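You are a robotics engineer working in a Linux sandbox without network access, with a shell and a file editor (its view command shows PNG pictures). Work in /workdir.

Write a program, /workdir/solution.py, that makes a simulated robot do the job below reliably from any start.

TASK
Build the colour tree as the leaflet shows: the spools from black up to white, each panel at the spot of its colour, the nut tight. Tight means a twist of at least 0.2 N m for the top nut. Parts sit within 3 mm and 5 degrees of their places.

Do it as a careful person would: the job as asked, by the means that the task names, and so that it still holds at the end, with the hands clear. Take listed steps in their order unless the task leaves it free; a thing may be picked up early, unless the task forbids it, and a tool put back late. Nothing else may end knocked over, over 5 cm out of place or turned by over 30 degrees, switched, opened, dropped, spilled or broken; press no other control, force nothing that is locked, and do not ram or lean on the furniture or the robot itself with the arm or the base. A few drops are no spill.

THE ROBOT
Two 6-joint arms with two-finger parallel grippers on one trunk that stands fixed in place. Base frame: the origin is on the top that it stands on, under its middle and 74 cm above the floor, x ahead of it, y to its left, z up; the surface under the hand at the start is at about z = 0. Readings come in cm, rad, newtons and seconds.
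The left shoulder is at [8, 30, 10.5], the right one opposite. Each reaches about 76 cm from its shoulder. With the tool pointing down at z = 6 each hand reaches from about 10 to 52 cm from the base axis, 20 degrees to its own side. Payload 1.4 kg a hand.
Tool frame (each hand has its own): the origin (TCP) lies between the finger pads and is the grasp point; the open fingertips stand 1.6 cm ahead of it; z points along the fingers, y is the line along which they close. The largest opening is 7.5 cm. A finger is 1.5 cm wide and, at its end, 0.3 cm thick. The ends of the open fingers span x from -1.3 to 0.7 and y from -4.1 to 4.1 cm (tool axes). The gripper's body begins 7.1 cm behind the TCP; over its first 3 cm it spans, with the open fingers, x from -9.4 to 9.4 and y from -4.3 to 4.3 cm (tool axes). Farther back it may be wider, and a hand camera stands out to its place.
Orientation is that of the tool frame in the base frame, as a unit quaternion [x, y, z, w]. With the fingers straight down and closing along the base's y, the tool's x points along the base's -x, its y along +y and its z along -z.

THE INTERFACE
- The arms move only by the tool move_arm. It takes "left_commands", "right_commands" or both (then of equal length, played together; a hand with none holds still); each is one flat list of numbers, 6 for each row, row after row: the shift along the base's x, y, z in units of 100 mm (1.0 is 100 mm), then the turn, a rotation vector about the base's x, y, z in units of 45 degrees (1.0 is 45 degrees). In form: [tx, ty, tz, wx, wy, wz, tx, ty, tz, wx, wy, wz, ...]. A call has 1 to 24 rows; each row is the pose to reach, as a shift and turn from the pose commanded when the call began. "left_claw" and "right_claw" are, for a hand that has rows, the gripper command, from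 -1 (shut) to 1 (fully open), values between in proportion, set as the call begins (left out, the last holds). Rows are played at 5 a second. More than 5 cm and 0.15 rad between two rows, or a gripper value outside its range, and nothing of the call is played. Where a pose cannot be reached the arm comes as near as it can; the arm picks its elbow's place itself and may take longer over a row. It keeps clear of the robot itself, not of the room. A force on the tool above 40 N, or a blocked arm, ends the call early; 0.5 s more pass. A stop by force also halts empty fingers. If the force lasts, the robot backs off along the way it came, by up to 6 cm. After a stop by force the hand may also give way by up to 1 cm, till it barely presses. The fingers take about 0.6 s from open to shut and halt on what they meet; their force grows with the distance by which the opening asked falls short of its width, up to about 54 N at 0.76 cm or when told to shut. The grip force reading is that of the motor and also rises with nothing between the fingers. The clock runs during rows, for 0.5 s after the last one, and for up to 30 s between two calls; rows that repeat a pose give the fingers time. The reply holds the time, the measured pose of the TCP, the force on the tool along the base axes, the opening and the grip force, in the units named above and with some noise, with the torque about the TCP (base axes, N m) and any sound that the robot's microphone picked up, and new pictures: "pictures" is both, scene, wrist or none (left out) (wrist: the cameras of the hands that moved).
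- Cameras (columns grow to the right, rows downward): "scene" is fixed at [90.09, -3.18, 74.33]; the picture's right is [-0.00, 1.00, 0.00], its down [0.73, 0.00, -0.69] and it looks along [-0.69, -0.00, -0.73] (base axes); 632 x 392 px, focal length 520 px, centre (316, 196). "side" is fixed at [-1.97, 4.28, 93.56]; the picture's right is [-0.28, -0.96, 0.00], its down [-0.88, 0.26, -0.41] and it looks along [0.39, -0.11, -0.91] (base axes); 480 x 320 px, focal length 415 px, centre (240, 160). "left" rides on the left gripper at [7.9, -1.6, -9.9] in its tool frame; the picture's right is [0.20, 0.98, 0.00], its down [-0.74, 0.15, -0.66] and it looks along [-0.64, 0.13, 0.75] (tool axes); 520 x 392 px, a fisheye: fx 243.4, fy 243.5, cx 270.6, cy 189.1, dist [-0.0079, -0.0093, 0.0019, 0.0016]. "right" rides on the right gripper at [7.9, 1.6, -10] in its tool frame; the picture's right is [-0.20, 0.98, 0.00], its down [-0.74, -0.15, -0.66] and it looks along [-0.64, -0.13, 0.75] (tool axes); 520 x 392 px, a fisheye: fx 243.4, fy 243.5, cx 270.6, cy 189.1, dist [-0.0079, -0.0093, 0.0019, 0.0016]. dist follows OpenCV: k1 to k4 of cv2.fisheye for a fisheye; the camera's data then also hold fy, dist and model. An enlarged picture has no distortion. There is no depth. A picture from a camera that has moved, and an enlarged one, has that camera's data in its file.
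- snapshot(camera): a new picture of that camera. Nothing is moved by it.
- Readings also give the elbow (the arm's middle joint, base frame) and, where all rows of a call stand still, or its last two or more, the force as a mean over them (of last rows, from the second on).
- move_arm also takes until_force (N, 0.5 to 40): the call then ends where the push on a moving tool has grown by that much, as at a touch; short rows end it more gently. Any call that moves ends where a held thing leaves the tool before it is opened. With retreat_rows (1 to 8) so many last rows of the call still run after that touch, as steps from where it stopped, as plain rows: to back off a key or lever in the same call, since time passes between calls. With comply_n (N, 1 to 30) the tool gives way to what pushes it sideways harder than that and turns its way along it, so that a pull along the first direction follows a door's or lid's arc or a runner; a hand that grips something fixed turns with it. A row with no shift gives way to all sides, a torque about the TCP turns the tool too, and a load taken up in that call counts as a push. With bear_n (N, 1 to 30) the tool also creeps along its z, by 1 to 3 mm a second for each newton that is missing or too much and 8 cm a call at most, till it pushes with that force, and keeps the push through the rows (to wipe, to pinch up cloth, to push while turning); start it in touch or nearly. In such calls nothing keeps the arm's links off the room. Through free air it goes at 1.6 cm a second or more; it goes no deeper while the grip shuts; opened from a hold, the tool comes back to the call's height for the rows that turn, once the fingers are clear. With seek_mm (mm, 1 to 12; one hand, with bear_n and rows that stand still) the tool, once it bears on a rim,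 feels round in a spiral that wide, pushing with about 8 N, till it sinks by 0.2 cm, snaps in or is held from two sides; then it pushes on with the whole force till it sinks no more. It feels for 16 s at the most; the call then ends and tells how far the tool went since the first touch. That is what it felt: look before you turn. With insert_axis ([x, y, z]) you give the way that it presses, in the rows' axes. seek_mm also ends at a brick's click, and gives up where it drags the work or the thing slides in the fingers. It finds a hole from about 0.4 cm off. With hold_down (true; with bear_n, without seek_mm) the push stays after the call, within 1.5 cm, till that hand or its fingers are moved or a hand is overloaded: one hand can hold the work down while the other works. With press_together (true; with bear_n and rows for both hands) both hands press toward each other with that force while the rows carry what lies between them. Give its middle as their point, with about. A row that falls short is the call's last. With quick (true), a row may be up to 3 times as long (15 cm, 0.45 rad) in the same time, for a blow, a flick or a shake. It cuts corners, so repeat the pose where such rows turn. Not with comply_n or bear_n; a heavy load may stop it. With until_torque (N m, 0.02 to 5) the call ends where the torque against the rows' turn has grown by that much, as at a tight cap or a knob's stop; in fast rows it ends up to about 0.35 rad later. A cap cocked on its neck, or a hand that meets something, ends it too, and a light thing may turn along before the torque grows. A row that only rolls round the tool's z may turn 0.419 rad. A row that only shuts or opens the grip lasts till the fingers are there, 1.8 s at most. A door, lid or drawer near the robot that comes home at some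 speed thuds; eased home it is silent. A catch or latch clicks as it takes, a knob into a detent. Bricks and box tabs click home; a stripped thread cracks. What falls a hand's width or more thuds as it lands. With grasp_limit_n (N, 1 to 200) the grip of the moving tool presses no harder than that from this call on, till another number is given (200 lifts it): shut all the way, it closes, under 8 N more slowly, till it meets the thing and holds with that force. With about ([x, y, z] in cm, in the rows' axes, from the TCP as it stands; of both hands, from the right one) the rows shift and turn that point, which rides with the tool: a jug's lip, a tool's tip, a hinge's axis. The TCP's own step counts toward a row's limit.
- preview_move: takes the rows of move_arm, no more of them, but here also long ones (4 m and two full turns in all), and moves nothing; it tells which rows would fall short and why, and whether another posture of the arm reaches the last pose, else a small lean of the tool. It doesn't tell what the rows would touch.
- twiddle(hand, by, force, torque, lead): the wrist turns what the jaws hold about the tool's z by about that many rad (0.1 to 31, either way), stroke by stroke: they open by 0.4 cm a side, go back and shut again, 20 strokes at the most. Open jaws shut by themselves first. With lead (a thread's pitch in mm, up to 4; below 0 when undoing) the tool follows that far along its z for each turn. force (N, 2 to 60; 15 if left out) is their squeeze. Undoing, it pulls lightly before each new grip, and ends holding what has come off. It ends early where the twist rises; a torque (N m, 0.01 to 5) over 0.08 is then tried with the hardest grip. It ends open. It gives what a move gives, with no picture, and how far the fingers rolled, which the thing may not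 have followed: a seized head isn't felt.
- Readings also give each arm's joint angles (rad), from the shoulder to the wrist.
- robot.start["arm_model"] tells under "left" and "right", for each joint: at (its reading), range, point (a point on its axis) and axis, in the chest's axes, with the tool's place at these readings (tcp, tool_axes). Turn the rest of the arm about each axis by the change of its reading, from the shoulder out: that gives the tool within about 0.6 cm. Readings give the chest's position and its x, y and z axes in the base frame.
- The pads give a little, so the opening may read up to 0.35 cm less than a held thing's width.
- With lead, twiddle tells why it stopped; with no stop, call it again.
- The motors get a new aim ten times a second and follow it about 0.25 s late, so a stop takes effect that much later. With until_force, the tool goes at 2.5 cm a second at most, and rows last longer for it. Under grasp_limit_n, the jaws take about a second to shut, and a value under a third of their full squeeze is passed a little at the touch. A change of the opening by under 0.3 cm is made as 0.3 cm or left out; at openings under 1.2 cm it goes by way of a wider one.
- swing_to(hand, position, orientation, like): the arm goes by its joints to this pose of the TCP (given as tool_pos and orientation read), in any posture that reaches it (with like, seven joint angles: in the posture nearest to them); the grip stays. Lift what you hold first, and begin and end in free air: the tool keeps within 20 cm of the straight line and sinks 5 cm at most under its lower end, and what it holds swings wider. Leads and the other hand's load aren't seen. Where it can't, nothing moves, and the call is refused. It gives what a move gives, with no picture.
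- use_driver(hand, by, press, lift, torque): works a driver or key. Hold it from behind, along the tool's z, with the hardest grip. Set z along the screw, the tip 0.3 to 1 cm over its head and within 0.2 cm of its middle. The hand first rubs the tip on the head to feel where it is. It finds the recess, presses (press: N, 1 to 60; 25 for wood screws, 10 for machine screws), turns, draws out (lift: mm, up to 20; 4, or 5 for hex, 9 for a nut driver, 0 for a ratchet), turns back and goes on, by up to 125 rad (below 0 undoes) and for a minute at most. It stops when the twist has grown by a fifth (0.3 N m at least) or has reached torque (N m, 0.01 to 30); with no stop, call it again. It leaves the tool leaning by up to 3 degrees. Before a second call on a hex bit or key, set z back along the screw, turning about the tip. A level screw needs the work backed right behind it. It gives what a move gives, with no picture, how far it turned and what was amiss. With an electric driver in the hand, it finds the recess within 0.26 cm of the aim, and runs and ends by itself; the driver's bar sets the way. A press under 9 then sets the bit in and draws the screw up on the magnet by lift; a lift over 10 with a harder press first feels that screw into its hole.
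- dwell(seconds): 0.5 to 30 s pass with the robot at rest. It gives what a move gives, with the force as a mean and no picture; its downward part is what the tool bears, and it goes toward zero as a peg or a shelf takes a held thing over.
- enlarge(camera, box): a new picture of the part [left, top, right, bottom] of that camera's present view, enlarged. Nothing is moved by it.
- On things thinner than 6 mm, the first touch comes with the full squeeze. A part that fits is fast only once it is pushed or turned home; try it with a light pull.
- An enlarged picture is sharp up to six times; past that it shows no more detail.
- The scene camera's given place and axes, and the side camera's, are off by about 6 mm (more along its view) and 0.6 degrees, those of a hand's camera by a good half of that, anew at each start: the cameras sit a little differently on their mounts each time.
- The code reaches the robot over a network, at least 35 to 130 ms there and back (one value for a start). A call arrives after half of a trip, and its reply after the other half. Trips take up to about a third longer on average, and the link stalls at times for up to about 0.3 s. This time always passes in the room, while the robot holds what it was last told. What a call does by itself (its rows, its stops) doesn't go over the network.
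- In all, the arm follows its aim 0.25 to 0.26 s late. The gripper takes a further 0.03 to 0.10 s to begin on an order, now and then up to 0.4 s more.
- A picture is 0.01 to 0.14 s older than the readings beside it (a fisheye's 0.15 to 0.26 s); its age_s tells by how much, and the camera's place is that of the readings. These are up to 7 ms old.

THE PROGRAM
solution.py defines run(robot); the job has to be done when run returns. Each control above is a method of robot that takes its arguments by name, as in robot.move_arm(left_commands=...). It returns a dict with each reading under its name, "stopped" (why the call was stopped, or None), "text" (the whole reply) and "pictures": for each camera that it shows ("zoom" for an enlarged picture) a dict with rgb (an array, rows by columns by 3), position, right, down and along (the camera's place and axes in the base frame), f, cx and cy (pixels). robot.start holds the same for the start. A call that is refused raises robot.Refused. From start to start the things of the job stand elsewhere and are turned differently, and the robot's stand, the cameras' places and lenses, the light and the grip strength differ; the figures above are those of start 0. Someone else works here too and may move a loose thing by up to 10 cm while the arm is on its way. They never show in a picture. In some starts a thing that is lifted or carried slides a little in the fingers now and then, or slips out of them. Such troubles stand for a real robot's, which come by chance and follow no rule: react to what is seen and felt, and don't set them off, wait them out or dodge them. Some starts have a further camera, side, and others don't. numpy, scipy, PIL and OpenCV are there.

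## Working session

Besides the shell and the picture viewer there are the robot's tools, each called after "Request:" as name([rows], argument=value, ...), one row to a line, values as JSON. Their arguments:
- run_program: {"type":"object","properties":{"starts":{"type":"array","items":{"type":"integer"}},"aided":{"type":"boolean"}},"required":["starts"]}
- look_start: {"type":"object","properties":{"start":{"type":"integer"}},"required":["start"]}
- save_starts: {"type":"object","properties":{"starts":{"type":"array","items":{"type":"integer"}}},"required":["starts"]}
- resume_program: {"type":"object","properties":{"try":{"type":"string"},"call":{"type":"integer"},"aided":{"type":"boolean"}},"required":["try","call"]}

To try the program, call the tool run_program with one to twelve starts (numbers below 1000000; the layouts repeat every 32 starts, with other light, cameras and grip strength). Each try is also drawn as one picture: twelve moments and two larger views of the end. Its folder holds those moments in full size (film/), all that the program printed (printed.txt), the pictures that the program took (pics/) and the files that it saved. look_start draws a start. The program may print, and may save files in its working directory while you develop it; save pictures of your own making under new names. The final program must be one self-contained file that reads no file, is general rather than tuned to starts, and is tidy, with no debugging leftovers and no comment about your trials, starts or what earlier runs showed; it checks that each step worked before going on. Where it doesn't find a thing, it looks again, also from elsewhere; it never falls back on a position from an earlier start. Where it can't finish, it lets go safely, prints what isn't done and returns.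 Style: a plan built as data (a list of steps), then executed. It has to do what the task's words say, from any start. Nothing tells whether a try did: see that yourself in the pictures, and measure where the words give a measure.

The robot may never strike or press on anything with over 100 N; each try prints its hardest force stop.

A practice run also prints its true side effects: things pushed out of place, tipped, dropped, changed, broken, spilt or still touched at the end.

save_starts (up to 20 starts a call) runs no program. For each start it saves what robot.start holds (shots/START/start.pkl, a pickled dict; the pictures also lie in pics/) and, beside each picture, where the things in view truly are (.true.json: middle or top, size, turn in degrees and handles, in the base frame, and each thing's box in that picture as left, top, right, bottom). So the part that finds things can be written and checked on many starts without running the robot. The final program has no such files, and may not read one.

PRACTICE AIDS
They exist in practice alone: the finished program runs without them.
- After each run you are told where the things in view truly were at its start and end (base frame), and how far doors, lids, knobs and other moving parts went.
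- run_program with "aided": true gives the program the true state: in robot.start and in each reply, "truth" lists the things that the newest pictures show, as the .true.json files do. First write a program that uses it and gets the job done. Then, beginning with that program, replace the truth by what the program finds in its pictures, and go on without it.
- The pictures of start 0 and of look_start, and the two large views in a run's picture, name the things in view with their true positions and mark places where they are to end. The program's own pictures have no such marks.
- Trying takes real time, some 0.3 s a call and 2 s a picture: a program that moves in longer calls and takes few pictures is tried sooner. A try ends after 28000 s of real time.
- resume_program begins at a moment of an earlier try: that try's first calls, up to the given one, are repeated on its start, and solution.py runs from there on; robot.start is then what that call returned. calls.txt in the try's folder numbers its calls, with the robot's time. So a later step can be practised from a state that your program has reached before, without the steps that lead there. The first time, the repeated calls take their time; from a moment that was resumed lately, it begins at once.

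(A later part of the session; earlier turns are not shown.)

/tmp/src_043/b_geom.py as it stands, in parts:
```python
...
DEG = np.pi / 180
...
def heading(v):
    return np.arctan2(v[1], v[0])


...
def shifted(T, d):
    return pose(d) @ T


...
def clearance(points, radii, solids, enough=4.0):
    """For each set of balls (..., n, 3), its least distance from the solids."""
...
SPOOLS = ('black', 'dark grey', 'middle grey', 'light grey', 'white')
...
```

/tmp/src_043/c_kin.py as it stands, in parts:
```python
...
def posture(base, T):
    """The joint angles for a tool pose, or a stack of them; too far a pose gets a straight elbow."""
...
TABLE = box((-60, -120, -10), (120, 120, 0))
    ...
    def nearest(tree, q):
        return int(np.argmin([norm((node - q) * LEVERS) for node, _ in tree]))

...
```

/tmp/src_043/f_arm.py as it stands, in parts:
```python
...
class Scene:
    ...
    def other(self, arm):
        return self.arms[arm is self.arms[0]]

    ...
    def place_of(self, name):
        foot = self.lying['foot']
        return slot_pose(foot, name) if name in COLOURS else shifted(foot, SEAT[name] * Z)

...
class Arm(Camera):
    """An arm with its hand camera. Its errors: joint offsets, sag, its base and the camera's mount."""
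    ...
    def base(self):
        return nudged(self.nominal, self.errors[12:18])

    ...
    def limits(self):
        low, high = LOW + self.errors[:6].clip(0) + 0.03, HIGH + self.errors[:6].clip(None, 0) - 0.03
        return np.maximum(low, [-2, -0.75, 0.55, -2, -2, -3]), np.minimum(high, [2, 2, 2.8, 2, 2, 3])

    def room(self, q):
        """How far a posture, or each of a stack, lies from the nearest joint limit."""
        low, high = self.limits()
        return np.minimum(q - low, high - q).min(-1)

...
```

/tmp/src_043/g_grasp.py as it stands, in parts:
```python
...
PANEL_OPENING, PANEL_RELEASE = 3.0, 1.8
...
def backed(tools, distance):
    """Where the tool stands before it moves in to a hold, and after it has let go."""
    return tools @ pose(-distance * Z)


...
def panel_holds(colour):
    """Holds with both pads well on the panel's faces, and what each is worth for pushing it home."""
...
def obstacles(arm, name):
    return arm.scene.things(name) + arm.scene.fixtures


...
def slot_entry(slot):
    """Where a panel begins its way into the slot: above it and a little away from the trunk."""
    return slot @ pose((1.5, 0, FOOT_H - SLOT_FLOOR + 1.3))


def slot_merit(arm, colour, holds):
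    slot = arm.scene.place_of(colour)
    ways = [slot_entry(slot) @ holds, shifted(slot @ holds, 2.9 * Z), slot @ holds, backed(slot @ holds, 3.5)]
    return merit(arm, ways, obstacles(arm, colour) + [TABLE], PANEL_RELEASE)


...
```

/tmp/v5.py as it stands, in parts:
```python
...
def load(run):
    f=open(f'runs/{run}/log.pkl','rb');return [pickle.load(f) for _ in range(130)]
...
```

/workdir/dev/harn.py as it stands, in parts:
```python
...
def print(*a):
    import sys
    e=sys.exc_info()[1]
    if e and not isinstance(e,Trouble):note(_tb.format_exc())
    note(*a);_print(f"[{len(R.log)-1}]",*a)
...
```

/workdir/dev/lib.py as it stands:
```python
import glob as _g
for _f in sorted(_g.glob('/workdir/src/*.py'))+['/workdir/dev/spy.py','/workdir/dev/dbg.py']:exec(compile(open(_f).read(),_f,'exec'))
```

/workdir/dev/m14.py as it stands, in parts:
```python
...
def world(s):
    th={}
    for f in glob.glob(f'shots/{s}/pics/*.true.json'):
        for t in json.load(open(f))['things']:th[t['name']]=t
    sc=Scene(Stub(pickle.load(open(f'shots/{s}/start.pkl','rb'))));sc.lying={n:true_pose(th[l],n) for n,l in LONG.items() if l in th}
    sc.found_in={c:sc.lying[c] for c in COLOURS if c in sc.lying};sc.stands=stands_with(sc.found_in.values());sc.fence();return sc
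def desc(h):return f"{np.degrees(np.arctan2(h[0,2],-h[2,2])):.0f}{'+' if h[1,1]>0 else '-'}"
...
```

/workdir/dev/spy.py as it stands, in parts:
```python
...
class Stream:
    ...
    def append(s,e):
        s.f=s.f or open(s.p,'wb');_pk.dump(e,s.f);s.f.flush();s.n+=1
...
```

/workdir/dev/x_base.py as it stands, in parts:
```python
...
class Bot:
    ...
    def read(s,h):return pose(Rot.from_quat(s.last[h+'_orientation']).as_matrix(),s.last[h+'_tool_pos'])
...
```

```bash
cd /workdir; cat dev/m14.py; cat dev/spy.py; cat dev/harn.py; cat dev/starts.py | head -20
```

```text
exec(open('dev/lib.py').read())
def world(s):
    th={}
    for f in glob.glob(f'shots/{s}/pics/*.true.json'):
        for t in json.load(open(f))['things']:th[t['name']]=t
    sc=Scene(Stub(pickle.load(open(f'shots/{s}/start.pkl','rb'))));sc.lying={n:true_pose(th[l],n) for n,l in LONG.items() if l in th}
    sc.found_in={c:sc.lying[c] for c in COLOURS if c in sc.lying};sc.stands=stands_with(sc.found_in.values());sc.fence();return sc
def desc(h):return f"{np.degrees(np.arctan2(h[0,2],-h[2,2])):.0f}{'+' if h[1,1]>0 else '-'}"
if __name__=='__main__':
  print({c:len(panel_holds(c)[0]) for c in COLOURS})
  for s in map(int,sys.argv[1:]):
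    sc=world(s);o=[];t=time.time();foot=sc.lying['foot']
    for n in SPOOLS+('yellow','orange','red','purple','blue','green','disc','nut'):
        if n not in sc.lying:o.append(n[:3]+'?');continue
        try:
            if n in RADIUS:
                arm,h=choose_round_pick(sc,n);direct=rod_merit(arm,n,h).max()>0
                o.append(f"{arm.name[0]}{np.degrees(np.arccos(-h[2,2])):.0f}:{pick_merit(arm,n,sc.lying[n],h[None])[0]:.1f}"+(f"/{rod_merit(arm,n,h).max():.1f}" if direct else 'R'))
                sc.lying[n]=shifted(foot,SEAT[n]*Z)
            else:
                arm,h=choose_panel_pick(sc,n);d=f"{n[:3]} {arm.name[0]}{desc(h)}:{pick_merit(arm,n,sc.lying[n],h[None])[0]:.1f}";del sc.lying[n]
                for k in range(4):
                    m=slot_merit(arm,n,h[None])[0]
                    if m>0:break
                    arm.load,arm.grip=n,inv(h);h,P=choose_meeting(arm,sc.other(arm));arm.load=None;arm=sc.other(arm);d+=f">{arm.name[0]}{desc(h)}"
                o.append(d+f"/{m:.1f}");sc.lying[n]=slot_pose(foot,n)
        except Trouble as e:o.append(f'{n} FAIL {e}')
    print(s,' '.join(o),round(time.time()-t))


# ---- dev only: logs every call for replay
import pickle as _pk, traceback as _tb, time as _time
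class Stream:
    def __init__(s,p):s.p=p;s.f=None;s.n=0
    def append(s,e):
        s.f=s.f or open(s.p,'wb');_pk.dump(e,s.f);s.f.flush();s.n+=1
    def __len__(s):return s.n
class Spy:
    def __init__(s,robot):
        s._r=robot;s.start=robot.start;s.Refused=robot.Refused;s.log=Stream('log.pkl');s.log.append(('start',{},robot.start));s.truth={}
        s._see(robot.start)
    def _see(s,r):
        for t in r.get('truth',[]) or []:s.truth[t['name']]=t
    def __getattr__(s,name):
        f=getattr(s._r,name)
        def g(**k):
            try:r=f(**k)
            except s.Refused as e:
                s.log.append((name,k,'REFUSED '+str(e)));raise
            s._see(r)
            slim={a:b for a,b in r.items() if a!='text' or name!='move_arm' or r.get('stopped') or 'sound' in b or 'seek_mm' in k}
            if r.get('pictures'):slim['pictures']={c:dict(p,rgb=cv2.imencode('.png',np.ascontiguousarray(p['rgb']),[cv2.IMWRITE_PNG_COMPRESSION,1])[1]) for c,p in r['pictures'].items()}
            s.log.append((name,dict(k),slim));return r
        return g
    def save(s):pass
LONG={'foot':'colour tree foot','disc':'top disc','nut':'top nut',**{c:c+' colour panel' for c in COLOURS},**{c:c+' spool' for c in SPOOLS}}
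def true_pose(t,name):
    R=rz(t['yaw']*DEG);c=np.array(t['centre'],float)
    if name in COLOURS:return pose(c-R@[2,0,6.75],R)
    return pose([c[0],c[1],t['foot_top_z'][0]],R)
np.set_printoptions(precision=2,suppress=True,linewidth=170)

# ---- dev harness: truth-based survey, state saving, error notes
import os as _os
R=None
QUIET=[]
_print=print
def note(*a):
    with open('notes.txt','a') as f:_print(f"[{len(R.log)-1}]",*a,file=f)
def print(*a):
    import sys
    e=sys.exc_info()[1]
    if e and not isinstance(e,Trouble):note(_tb.format_exc())
    note(*a);_print(f"[{len(R.log)-1}]",*a)
def terr(sc,name,T,ref=True):
    t=R.truth.get(LONG[name])
    if not t:return ''
    c=at(T,(2,0,6.75) if name in COLOURS else (0,0,HEIGHT[name]/2))
    return f"err{c-np.array(t['centre'])} tilt {lean(T)/DEG:.1f}/{t['tilt']}"+(f" yaw {wrap(heading(T[:3,0])-t['yaw']*DEG)/DEG:.1f}" if name in COLOURS else '')
_fit=fit;FITS=[]
RECS=Stream('fits.pkl')
_model_of=model_of
def model_of(name,*a):
    m=_model_of(name,*a);m.name=name;return m
_tree=Scene.tree
def _tr(self):
    m=_tree(self);m.name='foot';m.parts={n:inv(self.lying['foot'])@self.lying[n] for n in self.built};return m
Scene.tree=_tr
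_sits=sits_well
_sway=sway
def sway(arm,slot):
    FITS.clear();a=_sway(arm,slot);t=R.truth.get(LONG[arm.load]);F=true_pose(R.truth[LONG['foot']],'foot')
    note('  sway',round(a,2),'true',t and (t['tilt'],round(at(inv(slot_pose(F,arm.load)),t['centre'])[1],2)),'w',arm.width(),fits());return a
def sits_well(sc,name,**k):
    FITS.clear();ok=None
    try:ok=_sits(sc,name,**k);return ok
    finally:g=gap(inv(sc.place_of(name))@sc.lying[name],np.eye(4));note(' sits',name,ok,fits(),g[3:],(g[:3]/DEG).round(1))
_picture=Camera.picture
def _pic(self,frame=None):
    v=_picture(self,frame);v.tag=len(R.log)-1;return v
Camera.picture=_pic
def fit(views,model,prior,cov,blockers=(),*a,**k):
    f=_fit(views,model,prior,cov,blockers,*a,**k);FITS.append(f"{f.support:.2f}/{f.count}")
    n=getattr(model,'name',None)
    RECS.append(dict(views=[(v.tag,v.T.copy()) for v in views],name=n,parts=getattr(model,'parts',None),prior=prior,cov=cov,blockers=[(np.float32(b.corners),np.float32(b.planes)) for b in blockers],T=f.T,support=f.support,truth=R.truth.get(LONG.get(n)),call=len(R.log)-1))
    return f
def fits():
    s=' '.join(FITS[-8:]);FITS.clear();return s
_locate=locate
def locate(cam,name,T,own):
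    FITS.clear()
    try:N=_locate(cam,name,T,own)
    except Trouble:note('locate failed',name,fits());raise
    note(' loc',cam.name[0],fits(),gap(N,T)[3:].round(1),terr(cam.scene,name,N));return N
_empty=slot_is_empty
def slot_is_empty(arm,T):
    FITS.clear();a=_empty(arm,T);note(' empty',a,fits(),'cant',round(arm.held()[2,1]/DEG,1));return a
_watch=watch
_look=look
def look(cams,name,T,own):
    FITS.clear();f=_look(cams,name,T,own)
    if f.count:note(' look',''.join(c.name[0] for c in cams),fits(),gap(f.T,T)[3:].round(1),terr(cams[0].scene,name,f.T))
    return f
def watch(arm,focus,*a):
    FITS.clear();b=arm.held()
    try:N=_watch(arm,focus,*a)
    except Trouble:note('watch failed',fits());raise
    foot=arm.scene.lying['foot'];ref=slot_pose(foot,arm.load) if arm.load in COLOURS else foot
    rel=inv(ref)@N
    ax=rotvec(rel[:3,:3])/DEG if arm.load in COLOURS else np.array([lean(rel)/DEG])
    note('  w',min(FITS),len(FITS)//2,rel[:3,3],ax.round(1),'Fz',round(arm.scene.readings[arm.name+'_contact_force'][2]));return N
def audit(sc):
    if LONG['foot'] not in R.truth:return note('found',sorted(set(LONG)-set(sc.lying)),'missing')
    F=true_pose(R.truth[LONG['foot']],'foot');g=gap(sc.lying['foot'],F);A=F@inv(sc.lying['foot']);o=[]
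    for n in (*COLOURS,*RADIUS):
        if n in sc.built or sc.holder(n):continue
        if n not in sc.lying:o.append(n[:3]+' MISSING');continue
        if LONG[n] not in R.truth:o.append(n[:3]+' ?');continue
        t=R.truth[LONG[n]];T=A@sc.lying[n];d=norm(at(T,(2,0,6.75) if n in COLOURS else (0,0,HEIGHT[n]/2))-t['centre']);y=wrap(heading(T[:3,0])-t['yaw']*DEG)/DEG
        o.append(f"{n[:3]} {d:.1f}"+(f"/{y:.0f}" if n in COLOURS else ''))
    note('survey foot',g[3:5].round(1),round(g[2]/DEG,1),' '.join(o),'base',[a.errors[15:17].round(1).tolist() for a in sc.arms],'t',round(sc.readings['time']))
_survey=survey
def survey(sc,*a):
    import fcntl
    FITS.clear();lock=open(f'/tmp/lock{_os.getpid()%4}','w');fcntl.flock(lock,fcntl.LOCK_EX)
    try:_survey(sc,*a);audit(sc)
    finally:blurred.cache_clear();_ct.CDLL('libc.so.6').malloc_trim(0);lock.close()
_register=Camera.register
def _reg(self,views):
    f=_register(self,views)
    if not self.scene.built and not any(a.load for a in self.scene.arms):REG.append(f"{self.name[:2]}{FITS[-1]}")
    return f
REG=[];Camera.register=_reg
PLAN=[s._replace(action=survey) if s.action is _survey else s for s in PLAN]
_carry=carry_out
def carry_out(sc,step):
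    k=[s.title for s in PLAN].index(step.title);note('>',step.title)
    if k>1:dump(sc,k)
    return _carry(sc,step)
_regain=regain_footing
def regain_footing(sc,*a):
    note('regain');return _regain(sc,*a)
def resume(r,path,k):
    sc=restore(r,path)
    for i,step in enumerate(PLAN[k:],k):
        if not carry_out(sc,step):return give_up(sc,PLAN[i:])
_run=run
def main(r):_run(r)
import ctypes as _ct
def dump(sc,tag):
    st=dict(sc={k:v for k,v in sc.__dict__.items() if k not in('robot','arms','fixed','readings','fixtures','stands')},cams={c.name:{k:v for k,v in c.__dict__.items() if k not in('scene',)} for c in sc.arms+sc.fixed})
    for c in st['cams'].values():c['lens']=dict(c['lens'].__dict__,rgb=None)
    st['call']=len(R.log)-1
    try:_pk.dump(st,open(f'state_{tag}.pkl','wb'))
    except Exception as e:note('dump failed',e)
def restore(r,path):
    st=_pk.load(open(path,'rb'));sc=Scene.__new__(Scene);sc.__dict__.update(st['sc']);sc.built=set(sc.built);sc.__dict__.setdefault('fallen',set());sc.tried=collections.defaultdict(list);sc.misses=collections.Counter();sc.robot,sc.readings=r,r.start;sc.dice=np.random.default_rng(0);sc.arms,sc.fixed=[],[]
    if 'stands' in sc.__dict__:sc.found_in=sc.stands
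    sc.stands=stands_with(sc.found_in.values())
    for n,d in st['cams'].items():
        c=(Arm if n in BASES else Camera).__new__(Arm if n in BASES else Camera);c.__dict__.update(d);c.scene=sc
        c.lens=View.__new__(View);c.lens.__dict__.update(d['lens']);(sc.arms if n in BASES else sc.fixed).append(c)
    sc.fence();return sc
def run(robot):
    global R
    R=Spy(robot)
    try:main(R)
    except Exception:note(_tb.format_exc());_print(_tb.format_exc()[-300:])
    note('cpu',round(_time.process_time()))
def which(r):
    s=r.start;g=np.r_[s['pictures']['scene']['position'],s['pictures']['left']['f']]
    return next((k for k,v in _pk.load(open('/workdir/dev/sig.pkl','rb')).items() if norm(v-g)<.02),None)
_taps=taps
def taps(arm,T,push,*s):
    for lag in _taps(arm,T,push,*s):
        note('  tap lag',round(lag,2),'Fz',round(arm.scene.readings[arm.name+'_contact_force'][2]),(inv(T)@arm.held())[:3,3]);yield lag
def drop(arm,goal,rng):
    route=arm.route(posture(arm.base(),goal));k=rng.integers(len(route))
    arm.play(route[:k+1],rest=0);note('DROP',arm.load,arm.held()[:3,3]);arm.jaws(min(7.5,arm.width()+2.5));arm.jaws(0)
    raise Stopped('dropped')
def truly(name):
    t=R.truth.get(LONG[name]);return t and (np.array(t['centre']),t['tilt'],t['yaw'])
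_drag=drag_out
def drag_out(sc,name):
    a=truly(name);note('DRAG',name,a);_drag(sc,name);b=truly(name);note('DRAGGED',name,b,'by',b[0]-a[0])
_cdrag=choose_drag
def choose_drag(sc,name):
    arm,h,w=_cdrag(sc,name);t=sc.lying[name]@h;note(' drag way',w,arm.name,'lean',round(np.degrees(np.arccos(-t[2,2]))),'tool x',t[:3,0],'axis',sc.lying[name][:3,2]);return arm,h,w
_clp=choose_loose_pick
def choose_loose_pick(sc,name):
    arm,h=_clp(sc,name);T=sc.lying[name];t=T@h;note(' loose',arm.name,'lean',round(np.degrees(np.arccos(-t[2,2]))),'ends',by_ends(h),'tip',round(at(t,(0,0,1.6))[2]-corners(name,T)[:,2].min(),2),'merit',pick_merit(arm,name,T,h[None],TIGHT_SLACK),'true',truly(name));return arm,h
def drop_test(sc,todo,seed):
    rng=np.random.default_rng(seed)
    for name,count,finish in todo:
        left=[count]
        def act(sc,name):
            if sc.placed(name):return finish(sc,name)
            if name in sc.lying:note(' at',at(sc.lying[name],middle_of(name)),round(lean(sc.lying[name])/DEG),'true',truly(name))
            arm=(fetch_panel if name in COLOURS else fetch_round)(sc,name);note('FETCHED',name)
            if left[0]:
                left[0]-=1;dump(sc,f'{name}{left[0]}')
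                drop(arm,(slot_entry(sc.place_of(name)) if name in COLOURS else shifted(rod_axis(arm,name,inv(arm.grip)),18.1*Z))@inv(arm.grip),rng)
            if finish:return finish(sc,name)
            set_down(arm,free_places(sc,name)[:,None]@YAWS)
        globals()['ATTEMPTS']=count+3;note('>> drops',name)
        ok=_carry(sc,Step(name,act,name));note('RESULT',name,ok,'left',left[0],'true',truly(name))
        if not ok:
            for a in sc.arms:
                with contextlib.suppress(Trouble):
                    if a.load:give_up(sc,[])
# signature of each start that was run or saved -> /workdir/dev/sig.pkl
exec(open('/workdir/dev/lib.py').read())
o={}
sig=lambda s:np.r_[s['pictures']['scene']['position'],s['pictures']['left']['f']]
for d in sorted(glob.glob('/workdir/runs/03[2-9]*/log.pkl')+glob.glob('/workdir/runs/0[4-9]*/log.pkl')):
    s=pickle.load(open(d,'rb'))[2];k=int(d.split('start')[1].split('/')[0])
    if k in o and norm(o[k]-sig(s))>.01:print('differs',k,o[k],sig(s))
    o[k]=sig(s)
for d in glob.glob('/workdir/shots/*/start.pkl'):o[int(d.split('/')[-2])]=sig(pickle.load(open(d,'rb')))
pickle.dump(o,open('/workdir/dev/sig.pkl','wb'));print(sorted(o));print(min(norm(o[a]-o[b]) for a in o for b in o if a!=b))
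```

```bash
cd /workdir; export OMP_NUM_THREADS=1 OPENBLAS_NUM_THREADS=1; cat > dev/m62.py <<'E'
__name__='x'
exec(open('/workdir/dev/m14.py').read())
for s in map(int,sys.argv[1:]):
    sc=world(s);foot=sc.lying['foot'];print(s,foot[:2,3],round(heading(foot[:,0])/DEG),'leaflet',[t['centre'] for f in glob.glob(f'shots/{s}/pics/*.true.json') for t in json.load(open(f))['things'] if t['name']=='leaflet'][:1])
    for n in SPOOLS:sc.lying[n]=sc.place_of(n)
    for n in ('yellow','orange','red','purple','blue','green'):
        sc.lying.pop(n,None);o=[]
        for d in ((0,0),(1.5,0),(-1.5,0),(0,1.5),(0,-1.5)):
            for a in sc.arms:a.errors=Arm.USUAL.copy();a.errors[15:17]=d
            m=[slot_merit(a,n,panel_holds(n)[0]) for a in sc.arms]
            o.append('/'.join(f"{np.isfinite(x).sum():3d}:{max(0,x.max()):.1f}" for x in m))
        print('  ',n[:3],round(heading(sc.place_of(n)[:,0])/DEG),'  '.join(o))
        sc.lying[n]=sc.place_of(n)
E
python3 dev/m62.py 26 & python3 dev/dry.py 26; wait
```

```text
26 [43.1 12.9] 173 leaflet []
   yel -67  78:1.5/  0:0.0   89:1.5/  0:0.0   67:1.5/  0:0.0   73:1.5/  0:0.0   82:1.5/  0:0.0
   ora -127   1:0.1/ 59:1.5    9:0.3/ 63:1.5    0:0.0/ 54:1.5    0:0.0/ 63:1.5   15:0.3/ 54:1.5
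   red 173  67:1.5/ 79:1.3   67:1.5/ 84:1.3   67:1.5/ 64:1.3   67:1.5/ 92:1.4   67:1.5/ 58:1.2
   pur 113  59:1.5/  0:0.0   59:1.5/  0:0.0   59:1.5/  0:0.0   59:1.5/  0:0.0   71:1.5/  0:0.0
   blu 53   6:0.4/  0:0.0    7:0.5/  0:0.0    2:0.3/  0:0.0    2:0.3/  0:0.0    9:0.5/  0:0.0
   gre -7  16:1.3/  0:0.0   17:1.3/  0:0.0   15:1.3/  0:0.0   15:1.3/  0:0.0   16:1.3/  0:0.0
26 bla 16 dar 17 mid 16 lig 15 whi 15 yel 52 ora 30 red 28 pur 45 blu 25 gre 42 dis 14 nut 50 red 0 ora 3 yel 2 gre 2 blu 3 pur 0 cle 1 rows 3431 cpu 110
```

```bash
cd /workdir; export OMP_NUM_THREADS=1 OPENBLAS_NUM_THREADS=1; python3 - <<'E'
import glob,json
for s in sorted(int(d.split('/')[-1]) for d in glob.glob('shots/*')):
    th={}
    for f in glob.glob(f'shots/{s}/pics/*.true.json'):
        for t in json.load(open(f))['things']:th[t['name']]=t
    if 'leaflet' in th:
        l=th['leaflet'];print(s,th['colour tree foot']['centre'][:2] if 'colour tree foot' in th else None,{k:v for k,v in l.items() if k not in('box','name')})
E
awk '$2>985 && $2<1075' runs/044_start26/calls.txt | tr '\n' ';' | cut -c1-2500; echo; cat mont.py; ls runs/044_start26/pics | grep png | awk -F_ '$1>790 && $1<860' | tr '\n' ' '
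```

```text
2 [37.4, 19.3] {'centre': [59.8, 12.2, 13.3], 'size': [42.0, 19.3, 26.5], 'yaw': -93.0, 'tilt': 0, 'foot_top_z': [0.0, 26.5]}
5 [34.0, 17.2] {'centre': [64.9, 21.7, 13.3], 'size': [42.0, 19.3, 26.5], 'yaw': -90.0, 'tilt': 0, 'foot_top_z': [0.0, 26.5]}
12 [38.7, 21.2] {'centre': [59.6, 15.2, 13.3], 'size': [42.0, 19.3, 26.5], 'yaw': -91.0, 'tilt': 0, 'foot_top_z': [0.0, 26.5]}
31 [39.9, 19.0] {'centre': [63.2, 19.7, 13.3], 'size': [42.0, 19.3, 26.5], 'yaw': -90.0, 'tilt': 0, 'foot_top_z': [0.0, 26.5]}
859 985.2 s enlarge;860 985.3 s enlarge;861 1001.6 s move_arm;862 1003.2 s move_arm;863 1003.4 s preview_move;864 1004.8 s move_arm;865 1010.4 s move_arm;866 1010.5 s snapshot;867 1010.6 s enlarge;868 1012.8 s move_arm;869 1012.9 s snapshot;870 1013.0 s enlarge;871 1014.4 s move_arm;872 1016.2 s move_arm;873 1017.1 s move_arm;874 1018.9 s move_arm;875 1021.5 s move_arm;876 1021.6 s snapshot;877 1021.7 s enlarge;878 1021.8 s snapshot;879 1021.9 s enlarge;880 1023.5 s move_arm;881 1024.9 s move_arm;882 1027.8 s move_arm;883 1027.9 s snapshot;884 1029.4 s enlarge;885 1030.0 s enlarge;886 1030.2 s enlarge;887 1034.2 s move_arm;888 1034.3 s snapshot;889 1034.4 s enlarge;890 1040.2 s move_arm;891 1041.4 s move_arm;892 1041.5 s snapshot;893 1041.6 s enlarge;894 1047.0 s move_arm;895 1047.1 s snapshot;896 1047.2 s enlarge;897 1053.1 s move_arm;898 1058.5 s move_arm;899 1059.7 s move_arm;900 1059.8 s snapshot;901 1059.9 s enlarge;902 1065.6 s move_arm;903 1067.0 s move_arm;904 1071.2 s move_arm;905 1071.3 s snapshot;906 1071.4 s enlarge;

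import sys
from PIL import Image, ImageDraw
def mont(files,out,cols=2,scale=1.0,label=True):
    ims=[Image.open(f).convert('RGB') for f in files]
    ims=[i.resize((int(i.width*scale),int(i.height*scale)),Image.LANCZOS) for i in ims]
    w=max(i.width for i in ims);h=max(i.height for i in ims)
    rows=(len(ims)+cols-1)//cols
    M=Image.new('RGB',(w*cols,h*rows))
    for k,i in enumerate(ims):
        if label: ImageDraw.Draw(i).text((3,3),'/'.join(files[k].split('/')[-3:]),fill=(255,255,0))
        M.paste(i,((k%cols)*w,(k//cols)*h))
    M.save(out)
if __name__=='__main__':
    mont(sys.argv[4:],sys.argv[1],int(sys.argv[2]),float(sys.argv[3]))
792_zoom.png 793_zoom.png 794_left.png 795_zoom.png 798_zoom.png 799_zoom.png 800_right.png 801_zoom.png 810_zoom.png 811_zoom.png 812_right.png 813_zoom.png 815_zoom.png 816_zoom.png 817_right.png 818_zoom.png 823_zoom.png 824_zoom.png 825_left.png 826_zoom.png 835_zoom.png 836_zoom.png 837_left.png 838_zoom.png 843_left.png 844_zoom.png 845_zoom.png 846_zoom.png 847_right.png 848_zoom.png 849_zoom.png 850_zoom.png 851_zoom.png 852_zoom.png 853_zoom.png 
```

```bash
cd /workdir; export OMP_NUM_THREADS=1 OPENBLAS_NUM_THREADS=1; cat > dev/m63.py <<'E'
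__name__='x'
exec(open('/workdir/dev/m14.py').read())
s=int(sys.argv[1]);col=sys.argv[2]
sc=world(s);foot=sc.lying['foot']
for n in SPOOLS:sc.lying[n]=sc.place_of(n)
for n in ('yellow','orange','red','purple','blue','green'):
    if n==col:break
    sc.lying[n]=sc.place_of(n)
sc.lying.pop(col,None)
holds=panel_holds(col)[0];slot=sc.place_of(col)
for arm in sc.arms:
    ways = [slot_entry(slot) @ holds, shifted(slot @ holds, 2.9 * Z), slot @ holds, backed(slot @ holds, 3.5)]
    q=posture(arm.base(),np.stack(ways,-3));room=arm.room(q);lo,hi=arm.limits()
    for k in np.argsort(-room.min(-1))[:60]:
        if room[k].min()<-0.1:break
        w=room[k].argmin();j=np.minimum(q[k,w]-lo,hi-q[k,w]).argmin()
        near=sorted(x for w2 in range(4) for x in [(*nearest(arm,q[k,w2],PANEL_RELEASE)[0],w2)])
        print(arm.name[0],desc(holds[k]),holds[k][[0,2],3],'room %.2f way %d joint %d'%(room[k].min(),w,j),near[0])
E
python3 dev/m63.py 26 blue
```

```text
l 60- [1.4 7.1] room 0.32 way 3 joint 3 (-3.45, 'orange', 0)
l 45- [0.6 7.1] room 0.31 way 3 joint 3 (-3.45, 'orange', 2)
l 45- [-0.2  7.1] room 0.28 way 3 joint 3 (-2.68, 'orange', 2)
l 60- [1.4 8.2] room 0.28 way 3 joint 3 (-3.45, 'orange', 0)
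l 60- [0.6 7.1] room 0.28 way 3 joint 3 (-3.7, 'green', 2)
l 37- [-0.2  7.1] room 0.27 way 3 joint 3 (-3.44, 'orange', 2)
l 45- [0.6 8.2] room 0.27 way 3 joint 3 (-3.45, 'orange', 2)
l 45- [-1.   7.1] room 0.26 way 3 joint 3 (-2.53, 'orange', 2)
l 37- [-1.   7.1] room 0.26 way 3 joint 3 (-2.64, 'orange', 2)
l 60- [1.4 9.3] room 0.25 way 3 joint 3 (-3.31, 'orange', 2)
l 60- [0.6 8.2] room 0.25 way 3 joint 3 (-3.45, 'orange', 0)
l 45- [-0.2  8.2] room 0.25 way 3 joint 3 (-2.68, 'orange', 2)
l 60- [-0.2  7.1] room 0.24 way 3 joint 3 (-3.45, 'orange', 2)
l 37- [-0.2  8.2] room 0.23 way 3 joint 3 (-2.36, 'orange', 2)
l 45- [0.6 9.3] room 0.23 way 3 joint 3 (-2.73, 'orange', 2)
l 45- [-1.   8.2] room 0.22 way 3 joint 3 (-1.95, 'orange', 0)
l 37- [-1.   8.2] room 0.22 way 3 joint 3 (-2.21, 'orange', 2)
l 45- [ 1.4 10.4] room 0.21 way 3 joint 3 (-1.95, 'orange', 0)
l 60- [ 1.4 10.4] room 0.21 way 3 joint 3 (-3.44, 'orange', 2)
l 37- [0.6 9.3] room 0.21 way 3 joint 3 (-1.95, 'orange', 0)
l 60- [0.6 9.3] room 0.21 way 3 joint 3 (-3.31, 'orange', 2)
l 60- [-0.2  8.2] room 0.21 way 3 joint 3 (-3.45, 'orange', 2)
l 60- [-1.   7.1] room 0.21 way 3 joint 3 (-3.45, 'orange', 2)
l 75- [2.2 7.1] room 0.21 way 3 joint 3 (-3.67, 'orange', 0)
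l 45- [-0.2  9.3] room 0.21 way 3 joint 3 (-2.5, 'orange', 2)
l 60+ [-0.2  7.1] room 0.19 way 3 joint 3 (-1.95, 'orange', 3)
l 60+ [0.6 8.2] room 0.19 way 3 joint 3 (-1.78, 'foot', 2)
l 37- [-0.2  9.3] room 0.19 way 3 joint 3 (-1.95, 'orange', 0)
l 45- [ 0.6 10.4] room 0.19 way 3 joint 3 (-1.95, 'orange', 0)
l 37- [ 1.4 10.4] room 0.19 way 3 joint 3 (-1.95, 'orange', 2)
l 45- [-1.   9.3] room 0.18 way 3 joint 3 (-1.95, 'orange', 2)
l 75- [2.2 8.2] room 0.18 way 3 joint 3 (-3.63, 'orange', 0)
l 37- [-1.   9.3] room 0.17 way 3 joint 3 (-1.95, 'orange', 2)
l 60- [ 0.6 10.4] room 0.17 way 3 joint 3 (-2.64, 'orange', 2)
l 60- [-0.2  9.3] room 0.17 way 3 joint 3 (-3.31, 'orange', 2)
l 60- [-1.   8.2] room 0.17 way 3 joint 3 (-3.45, 'orange', 2)
l 45+ [0.6 9.3] room 0.17 way 3 joint 3 (-1.87, 'foot', 2)
l 45+ [-1.   8.2] room 0.17 way 3 joint 3 (-1.44, 'foot', 2)
l 30- [-0.2  9.3] room 0.17 way 3 joint 3 (-1.95, 'orange', 2)
l 37- [ 0.6 10.4] room 0.17 way 3 joint 3 (-1.95, 'orange', 2)
l 45- [-0.2 10.4] room 0.17 way 3 joint 3 (-1.95, 'orange', 0)
l 37+ [-1.   8.2] room 0.16 way 3 joint 3 (-1.37, 'purple', 2)
l 60+ [-1.   7.1] room 0.16 way 3 joint 3 (-1.95, 'orange', 3)
l 60+ [-0.2  8.2] room 0.15 way 3 joint 3 (-1.85, 'orange', 2)
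l 30- [ 1.4 10.4] room 0.15 way 3 joint 3 (-1.95, 'orange', 2)
l 45- [ 0.6 11.4] room 0.15 way 3 joint 3 (-1.95, 'orange', 2)
l 60+ [0.6 9.3] room 0.15 way 3 joint 3 (-1.69, 'red', 2)
l 37- [-0.2 10.4] room 0.15 way 3 joint 3 (-1.95, 'orange', 2)
l 45+ [-0.2  9.3] room 0.15 way 3 joint 3 (-1.09, 'purple', 2)
l 37+ [0.6 9.3] room 0.15 way 3 joint 3 (-1.43, 'foot', 2)
l 45+ [ 1.4 10.4] room 0.15 way 3 joint 3 (-0.93, 'foot', 2)
l 75- [1.4 7.1] room 0.14 way 3 joint 3 (-3.65, 'green', 1)
l 45- [-1.  10.4] room 0.14 way 3 joint 3 (-1.95, 'orange', 2)
l 22- [0.6 9.3] room 0.14 way 3 joint 3 (-1.95, 'orange', 2)
l 30- [ 0.6 10.4] room 0.14 way 3 joint 3 (-1.95, 'orange', 2)
l 60- [ 0.6 11.4] room 0.14 way 3 joint 3 (-2.64, 'orange', 2)
l 60- [-0.2 10.4] room 0.14 way 3 joint 3 (-2.21, 'orange', 2)
l 60- [-1.   9.3] room 0.14 way 3 joint 3 (-3.31, 'orange', 2)
l 37+ [-0.2  9.3] room 0.13 way 3 joint 3 (-1.43, 'foot', 2)
l 37- [-1.  10.4] room 0.13 way 3 joint 3 (-1.95, 'orange', 2)
r 75+ [1.4 8.2] room 0.97 way 3 joint 2 (-2.41, 'other', 0)
r 75+ [ 0.6 10.4] room 0.96 way 3 joint 2 (-2.08, 'other', 0)
r 75+ [-0.2 12.3] room 0.96 way 3 joint 2 (-1.86, 'other', 0)
r 75+ [ 0.6 11.4] room 0.96 way 0 joint 2 (-2.17, 'other', 0)
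r 75+ [1.4 9.3] room 0.95 way 0 joint 2 (-2.75, 'other', 0)
r 75+ [1.4 7.1] room 0.95 way 3 joint 2 (-2.83, 'other', 0)
r 75+ [0.6 9.3] room 0.94 way 3 joint 2 (-2.34, 'other', 0)
r 75+ [-0.2 11.4] room 0.94 way 3 joint 2 (-1.91, 'other', 0)
r 75+ [0.6 8.2] room 0.93 way 3 joint 2 (-2.33, 'other', 0)
r 75+ [-0.2 10.4] room 0.92 way 3 joint 2 (-1.95, 'orange', 2)
r 75+ [-1.  12.3] room 0.92 way 3 joint 2 (-1.71, 'other', 0)
r 75+ [0.6 7.1] room 0.91 way 3 joint 2 (-2.5, 'orange', 2)
r 75+ [-1.  11.4] room 0.90 way 3 joint 2 (-1.6, 'other', 0)
r 75+ [-0.2  9.3] room 0.90 way 3 joint 2 (-1.95, 'orange', 2)
r 75+ [-0.2  8.2] room 0.89 way 3 joint 2 (-2.33, 'other', 0)
r 75+ [-1.  10.4] room 0.89 way 3 joint 2 (-1.95, 'orange', 2)
r 75+ [-0.2  7.1] room 0.87 way 3 joint 2 (-2.5, 'orange', 2)
r 75+ [-1.   9.3] room 0.87 way 3 joint 2 (-1.95, 'orange', 2)
r 75+ [-1.   8.2] room 0.85 way 3 joint 2 (-1.95, 'orange', 2)
r 75+ [-1.   7.1] room 0.83 way 3 joint 2 (-2.5, 'orange', 2)
r 60+ [-1.   7.1] room 0.81 way 0 joint 2 (-2.74, 'other', 0)
r 60+ [-1.   8.2] room 0.78 way 0 joint 2 (-2.25, 'other', 0)
r 60+ [-0.2  7.1] room 0.75 way 0 joint 2 (-2.52, 'other', 0)
r 60+ [-1.   9.3] room 0.74 way 0 joint 2 (-2.04, 'other', 0)
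r 60+ [-0.2  8.2] room 0.72 way 0 joint 2 (-2.54, 'other', 0)
r 60+ [-1.  10.4] room 0.71 way 0 joint 2 (-2.07, 'other', 0)
r 60+ [-0.2  9.3] room 0.69 way 0 joint 2 (-2.29, 'other', 2)
r 60+ [-1.  11.4] room 0.67 way 0 joint 2 (-1.74, 'other', 0)
r 60+ [0.6 8.2] room 0.66 way 0 joint 2 (-2.82, 'other', 0)
r 60+ [-0.2 10.4] room 0.65 way 0 joint 2 (-2.27, 'other', 2)
r 60+ [-1.  12.3] room 0.63 way 0 joint 2 (-1.73, 'other', 2)
r 60+ [0.6 9.3] room 0.62 way 0 joint 2 (-2.65, 'other', 0)
r 60+ [-0.2 11.4] room 0.61 way 0 joint 2 (-2.08, 'other', 2)
r 60+ [-0.2 12.3] room 0.57 way 0 joint 2 (-1.78, 'other', 0)
r 90+ [1.5 8. ] room 0.45 way 3 joint 3 (-3.45, 'orange', 2)
r 90+ [-0.5  8. ] room 0.40 way 3 joint 3 (-2.67, 'foot', 2)
r 90+ [1.5 5. ] room 0.35 way 3 joint 3 (-4.22, 'table', 2)
r 90+ [-0.5  5. ] room 0.30 way 3 joint 3 (-4.22, 'table', 2)
r 90+ [1.5 3. ] room 0.29 way 3 joint 3 (-6.22, 'table', 2)
r 90+ [1.5 1.5] room 0.25 way 3 joint 3 (-6.28, 'table', 2)
r 90+ [-0.5  3. ] room 0.24 way 3 joint 3 (-6.22, 'table', 2)
r 90+ [-0.5  1.5] room 0.19 way 3 joint 3 (-6.28, 'table', 2)
r 45+ [-1.   8.2] room 0.15 way 0 joint 2 (-2.97, 'other', 2)
r 45+ [-1.   9.3] room 0.06 way 0 joint 2 (-2.58, 'other', 0)
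r 45+ [-1.  10.4] room -0.08 way 0 joint 2 (-2.58, 'other', 2)
```

```bash
cd /workdir; export OMP_NUM_THREADS=1 OPENBLAS_NUM_THREADS=1; cat > dev/m63.py <<'E'
__name__='x'
exec(open('/workdir/dev/m14.py').read())
s=int(sys.argv[1]);col=sys.argv[2]
sc=world(s);foot=sc.lying['foot']
for n in SPOOLS:sc.lying[n]=sc.place_of(n)
for n in ('yellow','orange','red','purple','blue','green'):
    if n==col:break
    sc.lying[n]=sc.place_of(n)
sc.lying.pop(col,None)
holds=panel_holds(col)[0];slot=sc.place_of(col)
for arm in sc.arms:
    sc.other(arm).solids=lambda *a:[]
    ways = [slot_entry(slot) @ holds, shifted(slot @ holds, 2.9 * Z), slot @ holds, backed(slot @ holds, 3.5)]
    q=posture(arm.base(),np.stack(ways,-3));room=arm.room(q);lo,hi=arm.limits()
    free=arm.clearance(q,obstacles(arm,col)+[TABLE],PANEL_RELEASE)
    for k in np.argsort(-np.minimum(room.min(-1)/.12,free.min(-1)))[:22]:
        w=room[k].argmin();j=np.minimum(q[k,w]-lo,hi-q[k,w]).argmin()
        near=sorted(x for w2 in range(4) for x in [(*nearest(arm,q[k,w2],PANEL_RELEASE)[0],w2)])
        print(arm.name[0],desc(holds[k]),holds[k][[0,2],3],'room',room[k],'joint %d'%(j),'free',free[k],near[0])
E
python3 dev/m63.py 26 blue; cd runs/044_start26/pics; python3 ../../../mont.py /workdir/pics/a26.png 3 0.8 866_left.png 868_left.png 876_left.png 878_left.png 879_zoom.png 888_left.png
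```

```text
l 30+ [ 1.4 10.4] room [0.12 0.1  0.23 0.08] joint 3 free [1.74 2.2  0.33 1.08] (0.33, 'orange', 2)
l 30+ [ 0.6 10.4] room [0.11 0.09 0.22 0.07] joint 3 free [2.21 1.66 0.14 0.51] (0.14, 'foot', 2)
l 22+ [ 1.4 10.4] room [0.04 0.04 0.17 0.02] joint 3 free [0.78 1.67 0.97 1.56] (0.78, 'leaf', 0)
l 22+ [ 0.6 10.4] room [0.04 0.03 0.17 0.01] joint 3 free [1.24 1.87 0.7  1.05] (0.7, 'purple', 2)
l 15+ [0.6 9.3] room [0.03 0.03 0.16 0.01] joint 3 free [0.14 1.03 0.33 1.05] (0.14, 'leaf', 0)
l 30+ [-0.2 11.4] room [0.06 0.04 0.17 0.01] joint 3 free [2.48 1.49 0.22 0.49] (0.22, 'purple', 2)
l 45+ [-0.2 12.3] room [0.11 0.07 0.2  0.02] joint 3 free [1.27 1.84 0.04 0.23] (0.04, 'purple', 2)
l 22+ [0.6 9.3] room [0.09 0.09 0.21 0.07] joint 3 free [0.98 1.37 0.01 0.54] (0.01, 'purple', 2)
l 22+ [-0.2 10.4] room [0.04 0.03 0.16 0.01] joint 3 free [1.71 1.31 0.01 0.55] (0.01, 'purple', 2)
l 37+ [-0.2 12.3] room [ 0.06  0.03  0.16 -0.  ] joint 3 free [2.71 1.86 0.37 0.54] (0.37, 'purple', 2)
l 15+ [-0.2  9.3] room [0.03 0.03 0.16 0.01] joint 3 free [ 0.6   1.13 -0.02  0.56] (-0.02, 'purple', 2)
l 37+ [-0.2 11.4] room [0.11 0.08 0.2  0.04] joint 3 free [ 2.11  1.44 -0.1   0.17] (-0.1, 'purple', 2)
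l 37+ [-1.  12.3] room [ 0.05  0.02  0.15 -0.02] joint 3 free [2.12 1.34 0.   0.02] (0.0, 'purple', 2)
l 45+ [-1.  12.3] room [ 0.09  0.05  0.17 -0.  ] joint 3 free [ 1.82  1.29 -0.21 -0.16] (-0.21, 'purple', 2)
l 37+ [ 1.4 10.4] room [0.18 0.15 0.27 0.12] joint 3 free [ 1.22  1.28 -0.28  0.61] (-0.28, 'orange', 2)
l 37+ [-0.2 13. ] room [ 0.03 -0.    0.13 -0.03] joint 3 free [2.9  2.12 0.78 0.8 ] (0.78, 'purple', 2)
l 30+ [-0.2 12.3] room [ 0.01 -0.01  0.13 -0.04] joint 3 free [2.86 1.84 0.65 0.79] (0.65, 'purple', 2)
l 37+ [ 0.6 10.4] room [0.16 0.14 0.26 0.1 ] joint 3 free [ 1.22  1.48 -0.33  0.09] (-0.33, 'foot', 2)
l 22+ [-0.2 11.4] room [-0.01 -0.02  0.12 -0.04] joint 3 free [1.95 1.56 0.55 0.82] (0.55, 'purple', 2)
l 22- [ 0.6 13. ] room [ 0.03  0.01  0.14 -0.02] joint 3 free [ 1.31  1.03 -0.34  0.71] (-0.34, 'white', 2)
l 8+ [-1.   9.3] room [-0.03 -0.02  0.12 -0.04] joint 3 free [ 0.25  0.6  -0.1   0.37] (-0.1, 'purple', 2)
l 15+ [-1.  10.4] room [-0.02 -0.02  0.12 -0.04] joint 3 free [ 1.34  0.73 -0.22  0.27] (-0.22, 'purple', 2)
r 60+ [-1.  11.4] room [0.67 0.77 0.86 0.99] joint 2 free [-0.21 -0.15 -0.57 -0.52] (-0.57, 'orange', 2)
r 60+ [-1.  12.3] room [0.63 0.74 0.84 0.96] joint 2 free [ 0.43  0.48 -0.57 -0.49] (-0.57, 'orange', 2)
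r 45+ [-1.  10.4] room [-0.08  0.19  0.37  0.48] joint 2 free [ 0.53  0.29 -0.64 -0.48] (-0.64, 'purple', 2)
r 60+ [-0.2 12.3] room [0.57 0.68 0.78 0.92] joint 2 free [-0.07  0.48 -0.65 -0.16] (-0.65, 'orange', 2)
r 75+ [-0.2 12.3] room [0.98 1.06 1.12 0.96] joint 2 free [-0.65 -0.65 -0.7  -0.47] (-0.7, 'red', 2)
r 75+ [-1.  12.3] room [1.03 1.11 1.08 0.92] joint 2 free [-0.65 -0.65 -0.7  -0.55] (-0.7, 'red', 2)
r 60+ [-0.2 11.4] room [0.61 0.72 0.81 0.95] joint 2 free [-0.21 -0.15 -0.81 -0.48] (-0.81, 'purple', 2)
r 45+ [-1.   9.3] room [0.06 0.27 0.42 0.53] joint 2 free [ 0.31 -0.28 -1.09 -0.59] (-1.09, 'purple', 2)
r 60+ [-0.2 10.4] room [0.65 0.75 0.84 0.98] joint 2 free [-0.65 -0.65 -1.11 -0.48] (-1.11, 'purple', 2)
r 45+ [-0.2  9.3] room [-0.16  0.16  0.34  0.47] joint 2 free [-0.04 -0.03 -1.09 -0.48] (-1.09, 'purple', 2)
r 75+ [ 0.6 11.4] room [0.96 1.04 1.1  0.98] joint 2 free [-0.65 -0.65 -1.33 -0.61] (-1.33, 'orange', 2)
r 75+ [-1.  11.4] room [1.05 1.12 1.06 0.9 ] joint 2 free [-0.65 -0.65 -1.4  -0.55] (-1.4, 'red', 2)
r 45+ [-1.   8.2] room [0.15 0.33 0.47 0.58] joint 2 free [-0.46 -0.61 -1.44 -0.61] (-1.44, 'foot', 2)
r 60+ [-1.  10.4] room [0.71 0.8  0.89 1.02] joint 2 free [-0.65 -0.57 -1.45 -0.52] (-1.45, 'red', 2)
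r 75+ [-0.2 11.4] room [1.   1.09 1.1  0.94] joint 2 free [-0.65 -0.65 -1.45 -0.47] (-1.45, 'red', 2)
r 60+ [0.6 9.3] room [0.62 0.73 0.82 0.96] joint 2 free [-0.65 -0.65 -1.69 -0.87] (-1.69, 'red', 2)
r 60+ [-0.2  9.3] room [0.69 0.79 0.87 1.01] joint 2 free [-0.65 -0.65 -1.73 -0.54] (-1.73, 'orange', 2)
r 60+ [-1.   9.3] room [0.74 0.84 0.92 1.05] joint 2 free [-0.65 -0.57 -1.73 -0.65] (-1.73, 'orange', 2)
r 60+ [0.6 8.2] room [0.66 0.77 0.85 0.99] joint 2 free [-1.73 -0.91 -1.78 -1.08] (-1.78, 'foot', 2)
r 60+ [-0.2  8.2] room [0.72 0.82 0.9  1.04] joint 2 free [-1.28 -0.81 -1.85 -1.08] (-1.85, 'orange', 2)
r 75+ [ 0.6 10.4] room [0.98 1.06 1.09 0.96] joint 2 free [-1.11 -0.65 -1.93 -1.43] (-1.93, 'orange', 2)
r 75+ [-0.2 10.4] room [1.03 1.11 1.08 0.92] joint 2 free [-0.65 -0.65 -1.95 -1.43] (-1.95, 'orange', 2)Traceback (most recent call last):
  File "/workdir/runs/044_start26/pics/../../../mont.py", line 14, in <module>
    mont(sys.argv[4:],sys.argv[1],int(sys.argv[2]),float(sys.argv[3]))
    ~~~~^^^^^^^^^^^^^^^^^^^^^^^^^^^^^^^^^^^^^^^^^^^^^^^^^^^^^^^^^^^^^^
  File "/workdir/runs/044_start26/pics/../../../mont.py", line 4, in mont
    ims=[Image.open(f).convert('RGB') for f in files]
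         ~~~~~~~~~~^^^
    fp = builtins.open(filename, "rb")
FileNotFoundError: [Errno 2] No such file or directory: '866_left.png'
```

View /workdir/pics/a26.png

```text
The path /workdir/pics/a26.png does not exist. Please provide a valid path.
```

```bash
cd /workdir/runs/044_start26/pics; ls | grep png | awk -F_ '$1>=850 && $1<895' | tr '\n' ' '; grep -c preview ../calls.txt
```

```text
850_zoom.png 851_zoom.png 852_zoom.png 853_zoom.png 861_left.png 862_zoom.png 863_zoom.png 864_zoom.png 865_right.png 866_zoom.png 867_zoom.png 868_zoom.png 869_zoom.png 870_zoom.png 871_zoom.png 877_left.png 878_zoom.png 879_zoom.png 884_left.png 885_zoom.png 886_zoom.png 891_left.png 892_zoom.png 893_zoom.png 13
```

```bash
cd /workdir; cat > dev/pc.py <<'E'
# pc.py RUN a b : picture files of the calls a..b
import sys,os
def table(run):
    calls=[l.split() for l in open(f'/workdir/runs/{run}/calls.txt')]
    pics=sorted((int(f.split('_')[0]),f) for f in os.listdir(f'/workdir/runs/{run}/pics') if f.endswith('png') and not f.startswith('000'))
    shots=[c for c in calls if c[3] in('snapshot','enlarge')]
    assert len(shots)==len(pics),(len(shots),len(pics))
    return {int(c[0]):(float(c[1]),f'/workdir/runs/{run}/pics/'+f) for c,(_,f) in zip(shots,pics)}
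if __name__=='__main__':
    t=table(sys.argv[1]);print(' '.join(f for k,(_,f) in t.items() if int(sys.argv[2])<=k<=int(sys.argv[3])))
E
python3 dev/pc.py 044_start26 861 890; python3 mont.py pics/a26.png 3 0.8 $(python3 dev/pc.py 044_start26 866 880 | tr ' ' '\n' | grep -v zoom) $(python3 dev/pc.py 044_start26 879 879) $(python3 dev/pc.py 044_start26 888 888)
```

```text
/workdir/runs/044_start26/pics/919_left.png /workdir/runs/044_start26/pics/920_zoom.png /workdir/runs/044_start26/pics/922_left.png /workdir/runs/044_start26/pics/923_zoom.png /workdir/runs/044_start26/pics/929_left.png /workdir/runs/044_start26/pics/930_zoom.png /workdir/runs/044_start26/pics/931_left.png /workdir/runs/044_start26/pics/932_zoom.png /workdir/runs/044_start26/pics/936_side.png /workdir/runs/044_start26/pics/937_zoom.png /workdir/runs/044_start26/pics/938_zoom.png /workdir/runs/044_start26/pics/939_zoom.png /workdir/runs/044_start26/pics/941_left.png /workdir/runs/044_start26/pics/942_zoom.png
```

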